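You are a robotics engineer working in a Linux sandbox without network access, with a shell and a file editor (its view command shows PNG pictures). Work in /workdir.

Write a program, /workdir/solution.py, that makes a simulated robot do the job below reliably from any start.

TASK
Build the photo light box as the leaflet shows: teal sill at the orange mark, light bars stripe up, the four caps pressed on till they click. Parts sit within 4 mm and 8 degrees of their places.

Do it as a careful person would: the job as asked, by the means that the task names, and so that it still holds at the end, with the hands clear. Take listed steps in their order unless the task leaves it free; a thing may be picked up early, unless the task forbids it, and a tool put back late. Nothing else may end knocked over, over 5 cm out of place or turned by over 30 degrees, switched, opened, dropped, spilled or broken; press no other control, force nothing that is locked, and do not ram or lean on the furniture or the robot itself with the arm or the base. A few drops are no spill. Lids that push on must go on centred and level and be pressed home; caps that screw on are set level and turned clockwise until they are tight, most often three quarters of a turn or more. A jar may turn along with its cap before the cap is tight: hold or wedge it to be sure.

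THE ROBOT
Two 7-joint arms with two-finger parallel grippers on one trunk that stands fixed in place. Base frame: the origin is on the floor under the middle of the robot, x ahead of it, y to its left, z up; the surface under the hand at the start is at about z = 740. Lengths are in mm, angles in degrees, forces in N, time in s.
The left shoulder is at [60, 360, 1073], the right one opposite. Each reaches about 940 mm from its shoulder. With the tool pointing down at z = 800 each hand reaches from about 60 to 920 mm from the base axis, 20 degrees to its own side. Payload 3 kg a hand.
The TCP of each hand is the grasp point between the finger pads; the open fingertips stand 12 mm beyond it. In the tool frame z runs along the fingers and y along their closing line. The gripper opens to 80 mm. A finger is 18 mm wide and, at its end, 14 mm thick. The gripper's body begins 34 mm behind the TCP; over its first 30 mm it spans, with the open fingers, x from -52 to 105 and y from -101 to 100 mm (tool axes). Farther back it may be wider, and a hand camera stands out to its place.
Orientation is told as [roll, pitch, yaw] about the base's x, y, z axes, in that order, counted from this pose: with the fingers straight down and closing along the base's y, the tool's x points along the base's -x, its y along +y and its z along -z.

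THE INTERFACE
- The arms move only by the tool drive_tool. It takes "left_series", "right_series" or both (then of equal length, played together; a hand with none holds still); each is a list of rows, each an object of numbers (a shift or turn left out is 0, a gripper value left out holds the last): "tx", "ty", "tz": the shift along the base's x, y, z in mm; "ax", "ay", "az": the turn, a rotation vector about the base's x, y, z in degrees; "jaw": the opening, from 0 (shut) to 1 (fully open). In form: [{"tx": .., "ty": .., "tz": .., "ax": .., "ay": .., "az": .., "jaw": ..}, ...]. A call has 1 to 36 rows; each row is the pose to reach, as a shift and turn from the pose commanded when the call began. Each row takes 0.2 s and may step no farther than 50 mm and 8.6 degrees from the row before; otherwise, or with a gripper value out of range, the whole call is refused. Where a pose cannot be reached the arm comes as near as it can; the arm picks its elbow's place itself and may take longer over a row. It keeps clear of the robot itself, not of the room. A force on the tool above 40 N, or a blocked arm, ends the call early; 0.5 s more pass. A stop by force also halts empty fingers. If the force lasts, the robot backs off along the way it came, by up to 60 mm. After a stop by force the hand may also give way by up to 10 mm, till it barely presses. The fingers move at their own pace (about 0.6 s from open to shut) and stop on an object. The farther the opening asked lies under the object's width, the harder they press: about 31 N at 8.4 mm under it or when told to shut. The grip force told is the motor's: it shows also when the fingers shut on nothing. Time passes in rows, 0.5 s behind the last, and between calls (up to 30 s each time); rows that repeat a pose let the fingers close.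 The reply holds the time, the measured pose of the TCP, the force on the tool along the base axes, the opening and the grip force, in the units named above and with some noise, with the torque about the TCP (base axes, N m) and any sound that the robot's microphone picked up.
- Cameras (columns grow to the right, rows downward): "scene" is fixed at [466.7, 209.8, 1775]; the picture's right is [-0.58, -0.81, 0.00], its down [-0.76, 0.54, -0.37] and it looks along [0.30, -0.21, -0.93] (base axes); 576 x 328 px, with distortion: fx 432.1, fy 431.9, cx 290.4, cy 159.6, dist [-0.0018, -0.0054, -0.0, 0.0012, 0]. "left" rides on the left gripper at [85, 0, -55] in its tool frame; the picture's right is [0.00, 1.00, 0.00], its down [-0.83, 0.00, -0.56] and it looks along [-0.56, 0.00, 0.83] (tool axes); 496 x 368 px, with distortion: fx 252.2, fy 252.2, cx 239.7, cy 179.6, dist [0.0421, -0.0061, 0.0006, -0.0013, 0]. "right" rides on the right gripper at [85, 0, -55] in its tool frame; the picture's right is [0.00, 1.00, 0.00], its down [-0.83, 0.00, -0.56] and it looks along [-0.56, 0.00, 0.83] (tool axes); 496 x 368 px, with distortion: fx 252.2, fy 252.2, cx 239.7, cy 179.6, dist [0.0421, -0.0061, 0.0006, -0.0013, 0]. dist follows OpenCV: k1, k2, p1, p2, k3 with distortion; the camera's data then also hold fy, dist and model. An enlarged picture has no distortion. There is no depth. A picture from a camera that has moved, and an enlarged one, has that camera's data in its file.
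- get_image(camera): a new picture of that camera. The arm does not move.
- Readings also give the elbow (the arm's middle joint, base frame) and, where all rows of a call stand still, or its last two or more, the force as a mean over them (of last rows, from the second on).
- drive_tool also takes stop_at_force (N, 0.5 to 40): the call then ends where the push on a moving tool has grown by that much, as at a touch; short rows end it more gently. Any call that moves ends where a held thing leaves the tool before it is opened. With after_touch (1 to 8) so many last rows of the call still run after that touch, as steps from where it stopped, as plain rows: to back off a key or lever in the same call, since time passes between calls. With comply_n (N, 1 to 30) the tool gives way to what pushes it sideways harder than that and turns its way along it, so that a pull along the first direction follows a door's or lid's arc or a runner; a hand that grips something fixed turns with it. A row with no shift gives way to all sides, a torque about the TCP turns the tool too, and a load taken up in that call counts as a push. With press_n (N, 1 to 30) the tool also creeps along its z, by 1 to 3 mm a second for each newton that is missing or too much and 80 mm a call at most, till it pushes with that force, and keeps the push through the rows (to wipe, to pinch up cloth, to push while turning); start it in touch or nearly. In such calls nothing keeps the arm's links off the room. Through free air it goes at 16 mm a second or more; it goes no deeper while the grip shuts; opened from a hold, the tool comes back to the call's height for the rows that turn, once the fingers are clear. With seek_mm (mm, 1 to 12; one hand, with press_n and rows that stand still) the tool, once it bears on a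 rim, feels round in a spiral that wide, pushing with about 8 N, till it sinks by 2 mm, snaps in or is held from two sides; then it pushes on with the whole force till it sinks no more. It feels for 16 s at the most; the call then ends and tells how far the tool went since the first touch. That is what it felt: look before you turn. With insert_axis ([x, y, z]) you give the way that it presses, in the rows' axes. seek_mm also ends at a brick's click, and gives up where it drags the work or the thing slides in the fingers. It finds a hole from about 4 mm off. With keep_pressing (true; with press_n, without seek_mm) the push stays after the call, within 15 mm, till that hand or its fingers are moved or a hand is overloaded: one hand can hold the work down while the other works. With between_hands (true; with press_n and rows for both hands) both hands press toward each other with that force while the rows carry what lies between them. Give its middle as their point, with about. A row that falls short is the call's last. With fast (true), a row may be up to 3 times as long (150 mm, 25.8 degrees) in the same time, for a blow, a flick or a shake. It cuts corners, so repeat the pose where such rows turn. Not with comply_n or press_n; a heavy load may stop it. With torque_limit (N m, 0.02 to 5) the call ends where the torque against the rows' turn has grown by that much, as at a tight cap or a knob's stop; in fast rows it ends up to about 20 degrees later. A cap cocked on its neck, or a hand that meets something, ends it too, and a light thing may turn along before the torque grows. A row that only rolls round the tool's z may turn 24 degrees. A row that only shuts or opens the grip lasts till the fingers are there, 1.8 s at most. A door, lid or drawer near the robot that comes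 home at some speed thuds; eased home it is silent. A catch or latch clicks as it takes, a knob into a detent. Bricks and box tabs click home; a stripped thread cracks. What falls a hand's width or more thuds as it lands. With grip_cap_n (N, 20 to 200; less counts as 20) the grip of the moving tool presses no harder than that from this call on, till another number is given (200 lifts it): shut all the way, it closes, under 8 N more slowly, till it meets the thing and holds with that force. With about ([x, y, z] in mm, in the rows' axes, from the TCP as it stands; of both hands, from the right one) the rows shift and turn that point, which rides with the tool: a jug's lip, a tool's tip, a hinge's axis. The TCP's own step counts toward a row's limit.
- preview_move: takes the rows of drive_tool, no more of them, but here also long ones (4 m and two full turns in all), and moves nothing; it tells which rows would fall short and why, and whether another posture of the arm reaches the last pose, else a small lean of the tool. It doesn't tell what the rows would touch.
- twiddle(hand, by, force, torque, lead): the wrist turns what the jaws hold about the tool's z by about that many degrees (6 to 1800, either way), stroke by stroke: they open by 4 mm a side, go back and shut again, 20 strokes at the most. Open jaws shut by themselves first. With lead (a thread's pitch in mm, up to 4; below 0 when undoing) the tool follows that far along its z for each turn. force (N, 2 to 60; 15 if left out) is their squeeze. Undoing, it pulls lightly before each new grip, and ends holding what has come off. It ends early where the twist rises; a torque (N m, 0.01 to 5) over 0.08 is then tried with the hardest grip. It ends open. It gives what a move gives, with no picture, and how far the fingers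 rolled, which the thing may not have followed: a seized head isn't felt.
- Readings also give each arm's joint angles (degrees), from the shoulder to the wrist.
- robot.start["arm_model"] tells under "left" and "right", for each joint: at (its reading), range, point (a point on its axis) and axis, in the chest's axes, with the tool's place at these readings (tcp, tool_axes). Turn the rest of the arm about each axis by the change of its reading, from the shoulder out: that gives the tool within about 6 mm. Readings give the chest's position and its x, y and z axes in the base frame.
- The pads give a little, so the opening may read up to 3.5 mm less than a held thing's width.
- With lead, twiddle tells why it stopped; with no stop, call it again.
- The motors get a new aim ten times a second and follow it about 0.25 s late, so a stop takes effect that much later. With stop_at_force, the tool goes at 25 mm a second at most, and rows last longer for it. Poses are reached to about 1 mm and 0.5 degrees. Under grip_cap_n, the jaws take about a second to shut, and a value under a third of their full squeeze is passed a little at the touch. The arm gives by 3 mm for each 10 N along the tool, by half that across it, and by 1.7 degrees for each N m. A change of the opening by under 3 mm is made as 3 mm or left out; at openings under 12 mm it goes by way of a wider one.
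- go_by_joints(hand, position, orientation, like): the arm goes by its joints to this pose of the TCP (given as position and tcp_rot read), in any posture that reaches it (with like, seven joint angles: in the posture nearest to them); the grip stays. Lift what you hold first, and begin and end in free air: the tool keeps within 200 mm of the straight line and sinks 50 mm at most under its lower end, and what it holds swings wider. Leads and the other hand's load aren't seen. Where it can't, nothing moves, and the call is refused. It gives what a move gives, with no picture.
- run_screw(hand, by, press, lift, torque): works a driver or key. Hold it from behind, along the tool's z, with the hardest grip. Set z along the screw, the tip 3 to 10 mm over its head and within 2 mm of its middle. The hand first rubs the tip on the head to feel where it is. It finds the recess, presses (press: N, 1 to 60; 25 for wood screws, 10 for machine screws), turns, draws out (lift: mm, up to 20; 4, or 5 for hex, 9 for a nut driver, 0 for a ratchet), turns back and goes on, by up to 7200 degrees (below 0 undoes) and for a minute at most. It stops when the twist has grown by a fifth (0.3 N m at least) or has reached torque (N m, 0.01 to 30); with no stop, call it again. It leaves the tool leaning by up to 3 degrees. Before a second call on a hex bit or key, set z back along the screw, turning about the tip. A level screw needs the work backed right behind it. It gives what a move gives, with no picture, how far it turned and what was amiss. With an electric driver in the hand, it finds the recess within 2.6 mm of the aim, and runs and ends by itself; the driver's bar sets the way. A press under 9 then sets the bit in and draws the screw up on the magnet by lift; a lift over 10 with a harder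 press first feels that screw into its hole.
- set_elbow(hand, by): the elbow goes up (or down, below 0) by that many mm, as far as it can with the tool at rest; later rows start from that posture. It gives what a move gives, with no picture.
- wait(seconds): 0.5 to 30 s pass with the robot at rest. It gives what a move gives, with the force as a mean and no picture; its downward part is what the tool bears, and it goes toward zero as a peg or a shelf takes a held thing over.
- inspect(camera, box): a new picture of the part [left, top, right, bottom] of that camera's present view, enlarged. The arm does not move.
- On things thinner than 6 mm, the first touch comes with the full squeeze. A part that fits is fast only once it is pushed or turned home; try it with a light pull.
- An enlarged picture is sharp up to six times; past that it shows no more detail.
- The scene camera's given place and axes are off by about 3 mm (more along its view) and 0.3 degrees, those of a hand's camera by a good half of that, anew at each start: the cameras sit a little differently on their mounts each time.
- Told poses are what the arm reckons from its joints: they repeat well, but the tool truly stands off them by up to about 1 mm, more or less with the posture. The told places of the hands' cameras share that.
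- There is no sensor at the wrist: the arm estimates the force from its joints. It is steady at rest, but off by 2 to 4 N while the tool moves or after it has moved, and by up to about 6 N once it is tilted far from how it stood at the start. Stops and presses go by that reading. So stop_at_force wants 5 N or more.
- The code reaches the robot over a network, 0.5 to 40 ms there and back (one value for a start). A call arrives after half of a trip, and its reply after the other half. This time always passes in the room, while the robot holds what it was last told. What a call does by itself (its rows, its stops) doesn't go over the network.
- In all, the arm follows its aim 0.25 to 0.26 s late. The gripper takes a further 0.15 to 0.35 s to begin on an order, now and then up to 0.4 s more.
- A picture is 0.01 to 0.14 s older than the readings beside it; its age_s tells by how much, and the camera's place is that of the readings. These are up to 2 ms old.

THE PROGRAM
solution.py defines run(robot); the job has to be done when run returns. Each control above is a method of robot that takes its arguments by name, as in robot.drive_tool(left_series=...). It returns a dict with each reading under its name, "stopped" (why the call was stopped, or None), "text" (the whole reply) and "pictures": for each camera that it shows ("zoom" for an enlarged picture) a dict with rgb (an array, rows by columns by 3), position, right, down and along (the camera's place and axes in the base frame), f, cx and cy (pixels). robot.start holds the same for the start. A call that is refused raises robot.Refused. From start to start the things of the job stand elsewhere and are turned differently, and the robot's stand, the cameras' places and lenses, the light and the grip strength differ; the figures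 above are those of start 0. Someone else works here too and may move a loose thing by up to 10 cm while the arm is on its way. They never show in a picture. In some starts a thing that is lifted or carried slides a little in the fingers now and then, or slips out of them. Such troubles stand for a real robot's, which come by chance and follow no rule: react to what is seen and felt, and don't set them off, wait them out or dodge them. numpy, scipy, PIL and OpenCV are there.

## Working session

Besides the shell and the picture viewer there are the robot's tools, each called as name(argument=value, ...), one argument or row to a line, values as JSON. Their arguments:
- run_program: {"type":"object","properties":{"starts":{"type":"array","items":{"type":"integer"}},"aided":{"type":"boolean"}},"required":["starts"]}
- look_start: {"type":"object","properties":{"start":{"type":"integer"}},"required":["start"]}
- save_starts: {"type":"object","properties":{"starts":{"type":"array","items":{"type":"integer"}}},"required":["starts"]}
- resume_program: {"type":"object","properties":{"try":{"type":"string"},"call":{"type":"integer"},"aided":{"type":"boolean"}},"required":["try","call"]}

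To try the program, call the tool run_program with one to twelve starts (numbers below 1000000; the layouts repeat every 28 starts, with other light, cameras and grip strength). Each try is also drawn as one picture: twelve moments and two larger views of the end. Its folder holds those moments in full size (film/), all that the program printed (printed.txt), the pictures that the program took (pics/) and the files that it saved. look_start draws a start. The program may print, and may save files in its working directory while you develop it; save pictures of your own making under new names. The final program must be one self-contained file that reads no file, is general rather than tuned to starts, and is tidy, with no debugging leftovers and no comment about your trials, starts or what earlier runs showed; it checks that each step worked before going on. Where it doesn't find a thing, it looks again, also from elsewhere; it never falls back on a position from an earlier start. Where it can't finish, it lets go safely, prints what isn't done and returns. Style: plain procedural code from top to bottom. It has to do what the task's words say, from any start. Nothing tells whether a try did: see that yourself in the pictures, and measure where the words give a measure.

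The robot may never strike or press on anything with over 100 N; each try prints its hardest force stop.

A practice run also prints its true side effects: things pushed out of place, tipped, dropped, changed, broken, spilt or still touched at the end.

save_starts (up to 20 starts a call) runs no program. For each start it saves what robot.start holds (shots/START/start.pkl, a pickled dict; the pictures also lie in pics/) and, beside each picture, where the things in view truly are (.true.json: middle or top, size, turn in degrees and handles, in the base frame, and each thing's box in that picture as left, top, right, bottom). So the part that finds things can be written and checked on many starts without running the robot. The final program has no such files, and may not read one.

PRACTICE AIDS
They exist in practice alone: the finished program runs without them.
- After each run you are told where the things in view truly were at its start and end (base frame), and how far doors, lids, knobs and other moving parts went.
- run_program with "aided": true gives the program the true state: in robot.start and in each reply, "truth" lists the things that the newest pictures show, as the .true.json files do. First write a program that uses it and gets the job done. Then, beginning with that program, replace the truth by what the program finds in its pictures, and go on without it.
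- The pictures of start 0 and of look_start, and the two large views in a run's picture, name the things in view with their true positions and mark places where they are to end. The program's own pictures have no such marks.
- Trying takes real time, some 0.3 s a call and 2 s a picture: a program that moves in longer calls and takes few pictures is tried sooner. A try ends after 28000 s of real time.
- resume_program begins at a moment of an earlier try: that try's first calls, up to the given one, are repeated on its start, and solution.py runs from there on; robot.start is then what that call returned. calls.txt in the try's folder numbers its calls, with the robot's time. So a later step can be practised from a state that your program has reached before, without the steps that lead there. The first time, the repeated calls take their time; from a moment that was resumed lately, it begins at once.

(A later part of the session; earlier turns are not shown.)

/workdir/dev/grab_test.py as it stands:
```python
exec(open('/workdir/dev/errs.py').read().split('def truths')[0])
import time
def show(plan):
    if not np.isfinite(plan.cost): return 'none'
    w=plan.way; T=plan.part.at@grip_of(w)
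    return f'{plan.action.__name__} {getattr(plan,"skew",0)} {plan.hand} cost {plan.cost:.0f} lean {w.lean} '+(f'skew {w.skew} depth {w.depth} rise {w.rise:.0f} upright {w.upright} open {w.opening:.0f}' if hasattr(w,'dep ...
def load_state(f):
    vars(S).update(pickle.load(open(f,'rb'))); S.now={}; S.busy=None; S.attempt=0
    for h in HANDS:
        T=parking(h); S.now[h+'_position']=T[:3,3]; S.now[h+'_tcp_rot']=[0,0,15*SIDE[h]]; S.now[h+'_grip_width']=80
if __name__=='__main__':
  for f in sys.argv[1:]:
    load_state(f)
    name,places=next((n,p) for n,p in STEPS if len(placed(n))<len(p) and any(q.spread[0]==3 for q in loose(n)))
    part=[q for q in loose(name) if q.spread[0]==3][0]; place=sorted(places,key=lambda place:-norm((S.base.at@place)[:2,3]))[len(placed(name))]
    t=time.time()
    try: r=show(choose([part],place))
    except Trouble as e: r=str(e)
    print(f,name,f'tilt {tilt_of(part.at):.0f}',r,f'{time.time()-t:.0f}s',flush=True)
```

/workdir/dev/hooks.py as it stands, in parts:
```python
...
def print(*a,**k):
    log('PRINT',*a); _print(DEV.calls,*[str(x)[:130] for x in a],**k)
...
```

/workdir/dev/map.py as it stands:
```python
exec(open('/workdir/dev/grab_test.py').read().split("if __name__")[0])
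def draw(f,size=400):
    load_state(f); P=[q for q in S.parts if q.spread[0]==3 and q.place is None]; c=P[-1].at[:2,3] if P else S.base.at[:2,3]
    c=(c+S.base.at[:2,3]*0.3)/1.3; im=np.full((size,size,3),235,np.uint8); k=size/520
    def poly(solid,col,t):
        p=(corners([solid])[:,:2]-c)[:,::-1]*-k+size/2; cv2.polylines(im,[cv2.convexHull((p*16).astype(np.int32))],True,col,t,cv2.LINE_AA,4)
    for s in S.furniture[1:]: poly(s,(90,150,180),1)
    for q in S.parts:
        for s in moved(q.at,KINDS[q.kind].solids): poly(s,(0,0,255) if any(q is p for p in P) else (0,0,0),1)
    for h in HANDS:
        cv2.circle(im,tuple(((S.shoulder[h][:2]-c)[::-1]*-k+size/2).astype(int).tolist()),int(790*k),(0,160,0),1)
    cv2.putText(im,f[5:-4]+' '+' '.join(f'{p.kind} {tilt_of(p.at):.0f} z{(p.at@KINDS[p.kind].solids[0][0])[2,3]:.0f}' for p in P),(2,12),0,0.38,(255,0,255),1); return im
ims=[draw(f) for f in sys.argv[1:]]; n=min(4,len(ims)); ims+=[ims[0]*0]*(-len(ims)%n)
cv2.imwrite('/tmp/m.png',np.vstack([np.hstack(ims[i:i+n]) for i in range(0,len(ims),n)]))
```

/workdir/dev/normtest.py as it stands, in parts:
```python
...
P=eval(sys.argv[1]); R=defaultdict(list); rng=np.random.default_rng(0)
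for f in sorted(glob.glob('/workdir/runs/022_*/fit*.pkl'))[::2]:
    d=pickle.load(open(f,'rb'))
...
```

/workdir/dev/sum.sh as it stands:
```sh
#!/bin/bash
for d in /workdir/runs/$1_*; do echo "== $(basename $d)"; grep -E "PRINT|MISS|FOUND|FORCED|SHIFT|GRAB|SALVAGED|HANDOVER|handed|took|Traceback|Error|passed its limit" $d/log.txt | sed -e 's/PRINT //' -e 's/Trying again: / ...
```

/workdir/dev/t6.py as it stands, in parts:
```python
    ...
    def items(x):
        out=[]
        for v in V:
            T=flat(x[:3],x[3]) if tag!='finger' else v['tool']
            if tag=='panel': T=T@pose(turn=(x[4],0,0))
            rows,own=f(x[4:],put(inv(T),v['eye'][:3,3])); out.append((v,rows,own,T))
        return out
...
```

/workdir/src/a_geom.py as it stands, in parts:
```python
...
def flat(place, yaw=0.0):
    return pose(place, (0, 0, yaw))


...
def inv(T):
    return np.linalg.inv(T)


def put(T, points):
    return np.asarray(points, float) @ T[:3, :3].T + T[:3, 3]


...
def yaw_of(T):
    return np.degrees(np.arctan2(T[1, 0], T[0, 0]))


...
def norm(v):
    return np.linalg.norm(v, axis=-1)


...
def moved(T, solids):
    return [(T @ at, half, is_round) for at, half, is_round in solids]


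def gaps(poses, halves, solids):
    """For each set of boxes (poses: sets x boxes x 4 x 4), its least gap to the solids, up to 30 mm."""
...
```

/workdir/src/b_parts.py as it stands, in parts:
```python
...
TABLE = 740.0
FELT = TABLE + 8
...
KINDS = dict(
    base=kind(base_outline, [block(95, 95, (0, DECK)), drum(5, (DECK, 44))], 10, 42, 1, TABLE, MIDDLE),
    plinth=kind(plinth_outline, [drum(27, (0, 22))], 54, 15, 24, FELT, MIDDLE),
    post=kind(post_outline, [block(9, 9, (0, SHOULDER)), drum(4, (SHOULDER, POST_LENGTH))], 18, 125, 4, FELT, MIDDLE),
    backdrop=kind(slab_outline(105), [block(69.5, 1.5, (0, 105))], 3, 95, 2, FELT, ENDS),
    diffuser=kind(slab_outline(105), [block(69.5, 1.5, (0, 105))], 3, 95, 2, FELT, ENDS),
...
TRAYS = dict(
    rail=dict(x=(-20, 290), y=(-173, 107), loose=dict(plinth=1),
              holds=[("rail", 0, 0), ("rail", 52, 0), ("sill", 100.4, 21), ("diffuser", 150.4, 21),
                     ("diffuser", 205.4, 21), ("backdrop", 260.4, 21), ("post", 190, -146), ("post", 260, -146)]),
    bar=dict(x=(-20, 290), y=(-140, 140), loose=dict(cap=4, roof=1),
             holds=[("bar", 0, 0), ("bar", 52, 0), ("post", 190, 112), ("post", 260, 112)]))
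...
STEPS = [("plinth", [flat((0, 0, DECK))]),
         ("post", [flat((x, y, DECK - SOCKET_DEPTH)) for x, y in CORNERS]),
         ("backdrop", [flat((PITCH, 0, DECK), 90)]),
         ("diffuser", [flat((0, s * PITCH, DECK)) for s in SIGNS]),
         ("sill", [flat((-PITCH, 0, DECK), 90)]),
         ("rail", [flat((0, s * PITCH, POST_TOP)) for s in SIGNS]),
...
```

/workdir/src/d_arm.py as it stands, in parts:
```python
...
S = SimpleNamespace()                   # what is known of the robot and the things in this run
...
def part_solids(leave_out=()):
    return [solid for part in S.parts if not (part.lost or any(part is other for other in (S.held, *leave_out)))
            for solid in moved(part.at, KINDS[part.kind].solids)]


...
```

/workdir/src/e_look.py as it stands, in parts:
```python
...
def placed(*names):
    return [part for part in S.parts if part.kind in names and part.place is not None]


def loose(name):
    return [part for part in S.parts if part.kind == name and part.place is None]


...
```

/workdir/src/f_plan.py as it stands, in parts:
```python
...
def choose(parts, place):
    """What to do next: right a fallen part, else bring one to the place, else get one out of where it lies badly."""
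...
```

run_program(
  starts=[75,84,86,87,89,91],
  aided=true,
)

```text
start 75: the program ran to its end; ended at 1142 s after 758 calls; force stops 0; side effects: none; picture: runs/031_start75/film.png
truly, at the start (base frame, mm): light box base middle [707.0, -42.0, 762.0], turned -95.0 degrees; show plinth middle [714.0, 172.0, 759.0], turned 91.0 degrees; grooved post middle [855.0, 118.0, 827.0], turned -90.0 degrees; grooved post middle [857.0, -205.0, 827.0], turned -90.0 degrees; grooved post middle [785.0, 118.0, 827.0], turned -90.0 degrees; grooved post middle [787.0, -205.0, 827.0], turned -90.0 degrees; backdrop panel middle [857.0, 285.0, 800.0], turned -90.0 degrees; diffuser panel middle [802.0, 285.0, 800.0], turned -90.0 degrees; diffuser panel middle [747.0, 285.0, 800.0], turned -90.0 degrees; front sill middle [695.0, 285.0, 762.0], turned -90.0 degrees; side rail middle [647.0, 264.0, 760.0], turned -90.0 degrees; light bar middle [649.0, -317.0, 761.0], turned -90.0 degrees; side rail middle [595.0, 264.0, 760.0], turned -90.0 degrees; light bar middle [597.0, -317.0, 761.0], turned -90.0 degrees; diffuser roof middle [818.0, -433.0, 758.0], turned -75.0 degrees; corner cap middle [749.0, -234.0, 755.0], turned 60.0 degrees
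truly, at the end (base frame, mm): light box base middle [663.0, -28.0, 762.0], turned -96.0 degrees; show plinth middle [663.0, -28.0, 783.0], turned 141.0 degrees; grooved post middle [580.0, -93.0, 826.0], turned -96.0 degrees; grooved post middle [597.0, 55.0, 825.0], turned -96.0 degrees; grooved post middle [746.0, 39.0, 825.0], turned 174.0 degrees; grooved post middle [729.0, -110.0, 826.0], turned -97.0 degrees; backdrop panel middle [737.0, -37.0, 824.0], turned -97.0 degrees; diffuser panel middle [655.0, -102.0, 824.0], turned -6.0 degrees; diffuser panel middle [672.0, 47.0, 824.0], turned -6.0 degrees; front sill middle [589.0, -19.0, 786.0], turned -97.0 degrees; side rail middle [655.0, -102.0, 882.0], turned -6.0 degrees; light bar middle [588.0, -19.0, 891.0], turned -96.0 degrees; side rail middle [671.0, 47.0, 882.0], turned -7.0 degrees; light bar middle [737.0, -36.0, 891.0], turned -96.0 degrees; diffuser roof middle [662.0, -27.0, 894.0], turned 84.0 degrees; corner cap middle [580.0, -93.0, 903.0], turned 66.0 degrees
111 Trying again: the post slipped out of the fingers.
151 Trying again: the post slipped out of the fingers.
442 Trying again: the sill did not go in.
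756 The light box is built.

start 84: the program ran to its end; ended at 217 s after 138 calls; force stops 0; side effects: none; picture: runs/031_start84/film.png
truly, at the start (base frame, mm): light box base middle [710.0, -37.0, 762.0], turned -98.0 degrees; show plinth middle [743.0, 143.0, 759.0], turned 163.0 degrees; grooved post middle [872.0, 124.0, 827.0], turned -92.0 degrees; grooved post middle [855.0, -198.0, 827.0], turned -90.0 degrees; grooved post middle [802.0, 126.0, 827.0], turned -92.0 degrees; grooved post middle [785.0, -198.0, 827.0], turned -90.0 degrees; backdrop panel middle [880.0, 291.0, 800.0], turned -92.0 degrees; diffuser panel middle [825.0, 293.0, 800.0], turned -92.0 degrees; diffuser panel middle [770.0, 295.0, 800.0], turned -92.0 degrees; front sill middle [718.0, 296.0, 762.0], turned -92.0 degrees; side rail middle [669.0, 277.0, 760.0], turned -92.0 degrees; light bar middle [647.0, -310.0, 761.0], turned -90.0 degrees; side rail middle [617.0, 279.0, 760.0], turned -92.0 degrees; light bar middle [595.0, -310.0, 761.0], turned -90.0 degrees; diffuser roof middle [812.0, -355.0, 761.0], turned -90.0 degrees; corner cap middle [772.0, -233.0, 755.0], turned -12.0 degrees
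truly, at the end (base frame, mm): light box base middle [666.0, -19.0, 762.0], turned -97.0 degrees; show plinth middle [772.0, 185.0, 759.0], turned 162.0 degrees; grooved post middle [872.0, 124.0, 827.0], turned -92.0 degrees; grooved post middle [855.0, -198.0, 827.0], turned -90.0 degrees; grooved post middle [802.0, 127.0, 827.0], turned -92.0 degrees; grooved post middle [785.0, -198.0, 827.0], turned -90.0 degrees; backdrop panel middle [880.0, 291.0, 800.0], turned -92.0 degrees; diffuser panel middle [825.0, 293.0, 800.0], turned -92.0 degrees; diffuser panel middle [770.0, 295.0, 800.0], turned -92.0 degrees; front sill middle [718.0, 296.0, 762.0], turned -92.0 degrees; side rail middle [669.0, 277.0, 760.0], turned -92.0 degrees; light bar middle [647.0, -310.0, 761.0], turned -90.0 degrees; side rail middle [617.0, 279.0, 760.0], turned -92.0 degrees; light bar middle [595.0, -310.0, 761.0], turned -90.0 degrees; diffuser roof middle [812.0, -355.0, 761.0], turned -90.0 degrees; corner cap middle [772.0, -233.0, 755.0], turned -12.0 degrees
85 Trying again: the plinth is not where it was.
136 Stopped, as no hand can get at the plinth. Not yet in place: plinth, post, backdrop, diffuser, sill, rail, bar, cap, roof.

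start 86: the program ran to its end; ended at 967 s after 692 calls; force stops 0; side effects: none; picture: runs/031_start86/film.png
truly, at the start (base frame, mm): light box base middle [696.0, -91.0, 762.0], turned -92.0 degrees; show plinth middle [724.0, 110.0, 759.0], turned -58.0 degrees; grooved post middle [871.0, 81.0, 827.0], turned -85.0 degrees; grooved post middle [849.0, -256.0, 827.0], turned -86.0 degrees; grooved post middle [802.0, 75.0, 827.0], turned -85.0 degrees; grooved post middle [779.0, -261.0, 827.0], turned -86.0 degrees; backdrop panel middle [859.0, 248.0, 800.0], turned -85.0 degrees; diffuser panel middle [804.0, 243.0, 800.0], turned -85.0 degrees; diffuser panel middle [749.0, 238.0, 800.0], turned -85.0 degrees; front sill middle [697.0, 234.0, 762.0], turned -85.0 degrees; side rail middle [651.0, 208.0, 760.0], turned -85.0 degrees; light bar middle [649.0, -381.0, 761.0], turned -86.0 degrees; side rail middle [600.0, 204.0, 760.0], turned -85.0 degrees; light bar middle [597.0, -385.0, 761.0], turned -86.0 degrees; diffuser roof middle [816.0, -416.0, 761.0], turned -86.0 degrees; corner cap middle [816.0, -268.0, 755.0], turned 20.0 degrees
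truly, at the end (base frame, mm): light box base middle [641.0, -85.0, 762.0], turned -93.0 degrees; show plinth middle [641.0, -85.0, 783.0], turned -3.0 degrees; grooved post middle [570.0, -6.0, 825.0], turned -93.0 degrees; grooved post middle [562.0, -156.0, 825.0], turned -93.0 degrees; grooved post middle [711.0, -164.0, 825.0], turned -93.0 degrees; backdrop panel middle [716.0, -90.0, 824.0], turned -93.0 degrees; diffuser panel middle [637.0, -160.0, 824.0], turned -3.0 degrees; diffuser panel middle [645.0, -10.0, 824.0], turned -4.0 degrees; front sill middle [566.0, -81.0, 786.0], turned -93.0 degrees; side rail middle [645.0, -11.0, 882.0], turned -3.0 degrees; light bar middle [566.0, -81.0, 891.0], turned 87.0 degrees; side rail middle [637.0, -160.0, 882.0], turned -4.0 degrees; light bar middle [715.0, -90.0, 891.0], turned 87.0 degrees; diffuser roof middle [641.0, -85.0, 894.0], turned -94.0 degrees; corner cap middle [720.0, -14.0, 903.0], turned 37.0 degrees; corner cap middle [570.0, -6.0, 903.0], turned -40.0 degrees
382 Trying again: the sill did not go in.
690 The light box is built.

start 87: the program ran to its end; ended at 1011 s after 719 calls; force stops 0; side effects: none; picture: runs/031_start87/film.png
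truly, at the start (base frame, mm): light box base middle [700.0, -91.0, 762.0], turned -99.0 degrees; show plinth middle [722.0, 94.0, 759.0], turned -90.0 degrees; grooved post middle [872.0, 82.0, 827.0], turned -90.0 degrees; grooved post middle [832.0, -260.0, 827.0], turned -84.0 degrees; grooved post middle [802.0, 82.0, 827.0], turned -90.0 degrees; grooved post middle [762.0, -267.0, 827.0], turned -84.0 degrees; backdrop panel middle [874.0, 249.0, 800.0], turned -90.0 degrees; diffuser panel middle [819.0, 249.0, 800.0], turned -90.0 degrees; diffuser panel middle [764.0, 249.0, 800.0], turned -90.0 degrees; front sill middle [711.0, 249.0, 762.0], turned -90.0 degrees; side rail middle [663.0, 227.0, 760.0], turned -90.0 degrees; light bar middle [637.0, -393.0, 761.0], turned -84.0 degrees; side rail middle [611.0, 227.0, 760.0], turned -90.0 degrees; light bar middle [585.0, -399.0, 761.0], turned -84.0 degrees; diffuser roof middle [806.0, -421.0, 761.0], turned -84.0 degrees; corner cap middle [753.0, -303.0, 755.0], turned 2.0 degrees
truly, at the end (base frame, mm): light box base middle [634.0, -66.0, 762.0], turned -101.0 degrees; show plinth middle [635.0, -66.0, 783.0], turned -147.0 degrees; grooved post middle [547.0, -125.0, 826.0], turned -101.0 degrees; grooved post middle [694.0, -154.0, 825.0], turned -101.0 degrees; grooved post middle [575.0, 22.0, 825.0], turned -101.0 degrees; grooved post middle [722.0, -7.0, 825.0], turned -101.0 degrees; backdrop panel middle [708.0, -80.0, 824.0], turned -101.0 degrees; diffuser panel middle [621.0, -140.0, 824.0], turned -11.0 degrees; diffuser panel middle [649.0, 8.0, 824.0], turned -11.0 degrees; front sill middle [561.0, -52.0, 786.0], turned -101.0 degrees; side rail middle [620.0, -139.0,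 882.0], turned -11.0 degrees; light bar middle [560.0, -52.0, 891.0], turned 79.0 degrees; side rail middle [649.0, 8.0, 882.0], turned -11.0 degrees; light bar middle [708.0, -80.0, 891.0], turned 79.0 degrees; diffuser roof middle [634.0, -65.0, 894.0], turned -101.0 degrees; corner cap middle [547.0, -125.0, 903.0], turned -37.0 degrees
260 Trying again: the backdrop did not go in.
402 Trying again: the sill did not go in.
717 The light box is built.

start 89: the program ran to its end; ended at 1022 s after 723 calls; force stops 0; side effects: none; picture: runs/031_start89/film.png
truly, at the start (base frame, mm): light box base middle [649.0, 391.0, 762.0], turned -40.0 degrees; show plinth middle [500.0, 494.0, 759.0], turned -51.0 degrees; grooved post middle [623.0, 580.0, 827.0], turned -51.0 degrees; grooved post middle [863.0, 352.0, 827.0], turned -50.0 degrees; grooved post middle [569.0, 535.0, 827.0], turned -51.0 degrees; grooved post middle [810.0, 307.0, 827.0], turned -50.0 degrees; backdrop panel middle [518.0, 710.0, 800.0], turned -51.0 degrees; diffuser panel middle [476.0, 675.0, 800.0], turned -51.0 degrees; diffuser panel middle [434.0, 640.0, 800.0], turned -51.0 degrees; front sill middle [393.0, 607.0, 762.0], turned -51.0 degrees; side rail middle [370.0, 560.0, 760.0], turned -51.0 degrees; light bar middle [777.0, 132.0, 761.0], turned -50.0 degrees; side rail middle [330.0, 527.0, 760.0], turned -51.0 degrees; light bar middle [737.0, 99.0, 761.0], turned -50.0 degrees; diffuser roof middle [932.0, 205.0, 761.0], turned -50.0 degrees; corner cap middle [798.0, 246.0, 755.0], turned -46.0 degrees
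truly, at the end (base frame, mm): light box base middle [691.0, 439.0, 762.0], turned -36.0 degrees; grooved post middle [796.0, 455.0, 826.0], turned -126.0 degrees; grooved post middle [587.0, 424.0, 826.0], turned -127.0 degrees; grooved post middle [675.0, 544.0, 826.0], turned -36.0 degrees; grooved post middle [707.0, 334.0, 826.0], turned -126.0 degrees; backdrop panel middle [736.0, 500.0, 824.0], turned -37.0 degrees; diffuser panel middle [631.0, 484.0, 824.0], turned 53.0 degrees; diffuser panel middle [752.0, 395.0, 824.0], turned 53.0 degrees; front sill middle [646.0, 379.0, 786.0], turned -36.0 degrees; side rail middle [631.0, 484.0, 882.0], turned 54.0 degrees; light bar middle [647.0, 379.0, 891.0], turned -37.0 degrees; side rail middle [752.0, 395.0, 882.0], turned 54.0 degrees; light bar middle [736.0, 500.0, 891.0], turned -36.0 degrees; diffuser roof middle [693.0, 439.0, 894.0], turned -37.0 degrees; corner cap middle [796.0, 455.0, 903.0], turned -29.0 degrees; corner cap middle [675.0, 544.0, 903.0], turned -67.0 degrees
353 Trying again: the sill did not go in.
530 Trying again: the cap slipped out of the fingers.
595 Trying again: the cap is not where it was.
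720 The light box is built.

start 91: the program ran to its end; ended at 934 s after 656 calls; force stops 0; side effects: none; picture: runs/031_start91/film.png
truly, at the start (base frame, mm): light box base middle [764.0, -91.0, 762.0], turned -92.0 degrees; show plinth middle [578.0, 97.0, 759.0], turned 112.0 degrees; grooved post middle [829.0, 71.0, 827.0], turned -96.0 degrees; grooved post middle [856.0, -262.0, 827.0], turned -91.0 degrees; grooved post middle [759.0, 78.0, 827.0], turned -96.0 degrees; grooved post middle [786.0, -261.0, 827.0], turned -91.0 degrees; backdrop panel middle [848.0, 237.0, 800.0], turned -96.0 degrees; diffuser panel middle [793.0, 242.0, 800.0], turned -96.0 degrees; diffuser panel middle [739.0, 248.0, 800.0], turned -96.0 degrees; front sill middle [687.0, 253.0, 762.0], turned -96.0 degrees; side rail middle [637.0, 237.0, 760.0], turned -96.0 degrees; light bar middle [646.0, -370.0, 761.0], turned -91.0 degrees; side rail middle [585.0, 242.0, 760.0], turned -96.0 degrees; light bar middle [594.0, -369.0, 761.0], turned -91.0 degrees; diffuser roof middle [810.0, -418.0, 761.0], turned -91.0 degrees; corner cap middle [725.0, -279.0, 755.0], turned 95.0 degrees
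truly, at the end (base frame, mm): light box base middle [623.0, -53.0, 762.0], turned -98.0 degrees; show plinth middle [624.0, -53.0, 783.0], turned 81.0 degrees; grooved post middle [539.0, -118.0, 826.0], turned -98.0 degrees; grooved post middle [559.0, 31.0, 825.0], turned -8.0 degrees; grooved post middle [707.0, 11.0, 825.0], turned -98.0 degrees; backdrop panel middle [698.0, -63.0, 824.0], turned -98.0 degrees; diffuser panel middle [614.0, -127.0, 824.0], turned -8.0 degrees; diffuser panel middle [633.0, 22.0, 824.0], turned -8.0 degrees; front sill middle [550.0, -44.0, 786.0], turned -98.0 degrees; side rail middle [614.0, -128.0, 882.0], turned -8.0 degrees; light bar middle [549.0, -44.0, 891.0], turned 83.0 degrees; side rail middle [633.0, 21.0, 882.0], turned -8.0 degrees; light bar middle [697.0, -64.0, 891.0], turned 83.0 degrees; diffuser roof middle [623.0, -53.0, 894.0], turned -98.0 degrees; corner cap middle [688.0, -138.0, 903.0], turned 112.0 degrees; corner cap middle [559.0, 31.0, 903.0], turned -58.0 degrees
654 The light box is built.
```

```bash
cd /workdir; dev/sum.sh 031 | grep -v "light box"; grep -h BAD runs/031_*/log.txt; grep -c "INHAND" runs/031_*/log.txt | tr '\n' ' '; grep -hE "PLAN (sill|backdrop)" runs/031_*/log.txt; ls runs/031_start84/state*; python3 dev/map.py $(ls runs/031_start84/state*.pkl | tail -1)
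```

```text
== 031_start75
FOUND post [753.41  38.7  805.07] tilt 45 86s ('err', ([-0.59, -0.3 ,  0.07]), 45)
FOUND post [ 784.64 -204.43  826.21] tilt 0 65s ('err', ([-1.36,  0.57, -0.79]), 0)
   MISS 431
the sill did not go in.
== 031_start84
the plinth is not where it was.
FOUND plinth [772.71 185.18 759.58] tilt 0 42s ('err', ([0.71, 0.18, 0.58]), 0)
FOUND plinth [772.88 185.2  759.49] tilt 0 43s ('err', ([0.88, 0.2 , 0.49]), 0)
Stopped, as no hand can get at the plinth. Not yet in place: plinth, post, backdrop, diffuser, sill, rail, bar, cap, roof.
== 031_start86
   MISS 371
the sill did not go in.
== 031_start87
   MISS 245
the backdrop did not go in.
   MISS 391
the sill did not go in.
== 031_start89
   MISS 342
the sill did not go in.
FOUND cap [811.48 169.12 755.41] tilt 0 38s ('err', ([  13.48, -286.88, -147.59]), 0)
the cap is not where it was.
FOUND cap [846.38  83.13 756.01] tilt 0 37s ('err', ([  49.38, -372.87, -146.99]), 0)
== 031_start91
   INHAND ERR post [ 0.3 -0.6 -2.9] BAD
   INHAND ERR bar [ 0.1 -0.1 -3.5  0.1  0.  -3. ] BAD
   INHAND ERR roof [-0.6 -0.7  0.7 -0.6  0.4  0.4] BAD
   INHAND ERR cap [-0.9 -0.1  0.5] BAD
   INHAND ERR cap [-0.6 -0.   0.5] BAD
   INHAND ERR cap [-0.7 -0.1  0.5] BAD
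   INHAND ERR post [ 0.1  0.  -1.9] BAD
   INHAND ERR rail [ 0.2  0.1  0.3  0.1 -0.1 -5.9] BAD
   INHAND ERR cap [-0.8  0.   0.5] BAD
   INHAND ERR cap [-0.7  0.1  0.1] BAD
   INHAND ERR roof [ 0.1 -0.3  0.2  0.1  0.3  1.6] BAD
   INHAND ERR rail [0.  0.1 0.5 0.  0.4 2.4] BAD
   INHAND ERR cap [-0.7 -0.   0.6] BAD
   INHAND ERR cap [-0.6 -0.   0.4] BAD
runs/031_start75/log.txt:14 runs/031_start84/log.txt:0 runs/031_start86/log.txt:14 runs/031_start87/log.txt:14 runs/031_start89/log.txt:14 runs/031_start91/log.txt:14 PLAN backdrop left -10 [-15.   0.  95.] SLIDE 9.4 -0.0
PLAN sill left 10 [-30.   0.  23.] SLIDE 5.0 0.0
PLAN backdrop left -20 [ 0.  0. 95.] SLIDE 13.0 -0.0
PLAN sill left 10 [-30.   0.  23.] SLIDE 3.5 0.0
PLAN backdrop left -10 [-15.   0.  95.] SLIDE 8.9 -0.0
PLAN sill left 10 [-30.   0.  23.] SLIDE 3.0 -0.0
PLAN backdrop left 0 [ 0.  0. 95.] SLIDE 9.0 -0.0
PLAN sill left 10 [-30.   0.  23.] SLIDE 6.1 -0.0
PLAN backdrop left -10 [ 0.  0. 95.] SLIDE 9.7 -0.0
PLAN sill left 10 [-30.   0.  23.] SLIDE 7.0 0.0
runs/031_start84/state_112.pkl
runs/031_start84/state_136.pkl
runs/031_start84/state_87.pkl
```

```bash
cd /workdir; ls runs/031_start84/pics | tail -30 | tr '\n' ' '; python3 - <<'EOF'
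import cv2,numpy as np,glob
a=cv2.imread('/tmp/m.png'); fs=[f for f in sorted(glob.glob('/workdir/runs/031_start84/pics/*.png'))]
b=[cv2.resize(cv2.imread(f),(540,400)) for f in (fs[-1],fs[-3],fs[-10])]
cv2.imwrite('/tmp/m.png',np.hstack([a]+b))
EOF
```

```text
131_zoom.json 131_zoom.png 132_zoom.json 132_zoom.png 133_zoom.json 133_zoom.png 137_zoom.json 137_zoom.png 140_zoom.json 140_zoom.png 144_zoom.json 144_zoom.png 148_zoom.json 148_zoom.png 149_zoom.json 149_zoom.png 150_zoom.json 150_zoom.png 153_zoom.json 153_zoom.png 154_zoom.json 154_zoom.png 155_zoom.json 155_zoom.png 158_zoom.json 158_zoom.png 159_zoom.json 159_zoom.png 160_zoom.json 160_zoom.png 
```

View /tmp/m.png

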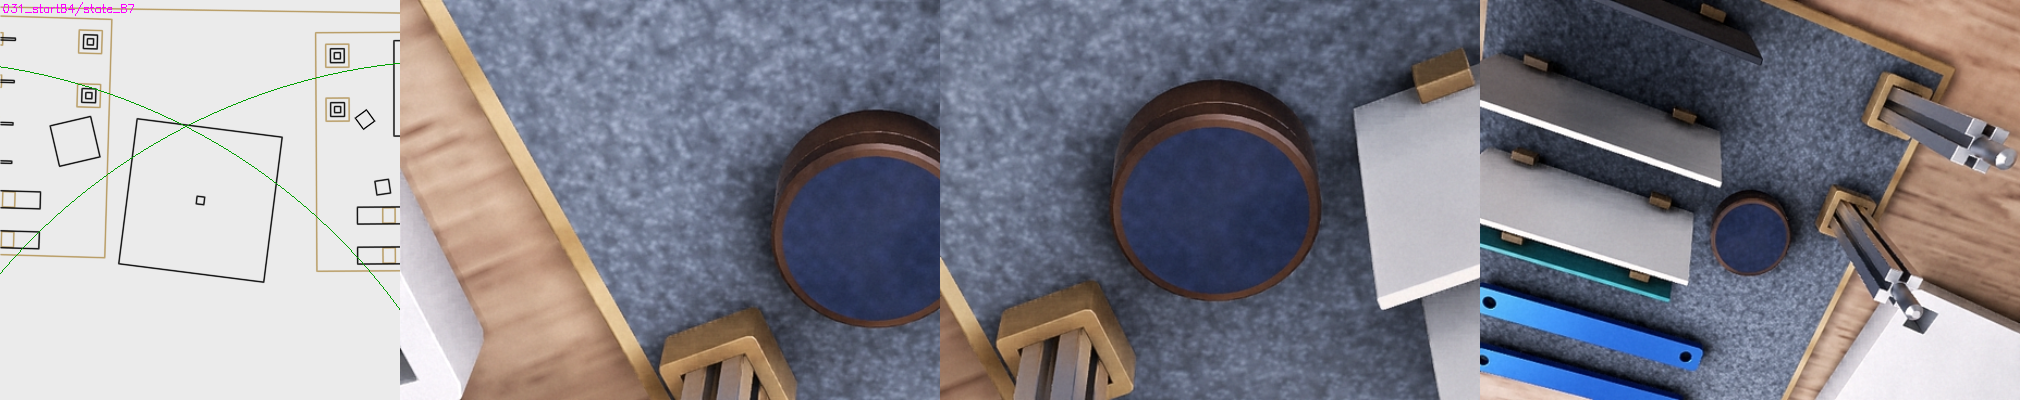

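```bash
cd /workdir; cat > dev/moved_test.py <<'EOF'
exec(open('/workdir/dev/grab_test.py').read().split("if __name__")[0])
def first_state(run,name):
    for f in sorted(glob.glob(run+'/state_*.pkl'),key=lambda f:int(f.split('_')[-1][:-4])):
        load_state(f)
        if name=='plinth' and placed('plinth'):
            p=placed('plinth')[0]; p.place=None; p.at=p.origin; return f
        if name=='cap' and len(placed('bar'))==2: return f
        if name=='roof' and len(placed('cap'))==4: return f
def cases(name,n,seed=0):
    rng=np.random.default_rng(seed)
    for run in sorted(glob.glob('/workdir/runs/022_*')+glob.glob('/workdir/runs/031_*')):
        if not first_state(run,name): continue
        k=0
        while k<n:
            first_state(run,name); p=loose(name)[rng.integers(len(loose(name)))]; a=rng.uniform(0,7); r=rng.uniform(30,100)
            c=p.at[:3,3]+(r*np.cos(a),r*np.sin(a),0)
            for z in (FELT+0.6,TABLE+0.1):
                T=flat((*c[:2],z),yaw_of(p.at)); sol=moved(T,KINDS[name].solids)
                g=gaps(np.array([[s[0] for s in sol]]),np.array([s[1]*(0.9,0.9,1) if s[2] else s[1] for s in sol]),S.furniture+part_solids([p]))[0]
                if g>0 and (z>FELT)==any((np.abs(put(inv(t),c)[:2]-np.mean([TRAYS[m]['x'],TRAYS[m]['y']],1))<np.ptp([TRAYS[m]['x'],TRAYS[m]['y']],axis=1)/2).all() for m,t in S.trays.items()): break
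            else: k+=0.05; continue
            k+=1; p.at=T; p.spread=np.array([3,3,2,2,2,0]); yield run,p
if __name__=='__main__':
  for name in sys.argv[1:]:
    tot=bad=0
    for run,p in cases(name,6):
        place=sorted(dict(STEPS)[name],key=lambda place:-norm((S.base.at@place)[:2,3]))[-1]; tot+=1
        try: choose([p],place)
        except Stuck:
            bad+=1; pickle.dump({k:v for k,v in vars(S).items()},open(f'/tmp/stuck_{name}_{bad}.pkl','wb'))
    print(name,tot,bad,flush=True)
EOF
export OMP_NUM_THREADS=1; timeout 550 python3 dev/moved_test.py plinth > /tmp/o0 2>&1 & timeout 550 python3 dev/moved_test.py cap roof > /tmp/o1 2>&1; wait; cat /tmp/o0 /tmp/o1; grep -h "is not where it was" runs/0{17,21,22,28,29,30,31}_*/log.txt | sed 's/.*the //' | sort | uniq -c
```

```text
plinth 72 18
cap 54 2
roof 53 5
      1 bar is not where it was
      3 base is not where it was
      2 base is not where it was.
      1 cap is not where it was
      3 cap is not where it was.
     12 diffuser is not where it was
      7 plinth is not where it was.
      5 post is not where it was
     20 rail is not where it was
      4 sill is not where it was
      1 sill is not where it was.
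```

```bash
cd /workdir; sed -i 's/f\[5:-4\]/f[5:-4][-22:]/' dev/map.py; python3 dev/map.py /tmp/stuck_plinth_{1,3,5,7,9,11,13,15,17}.pkl /tmp/stuck_cap_*.pkl /tmp/stuck_roof_*.pkl; grep -B0 -A1 "plinth is not where" runs/0{17,21,22}_*/log.txt | grep "not where" | cut -c1-40 | uniq -c
```

```text
      6 runs/022_start35/log.txt:PRINT Trying ag
```

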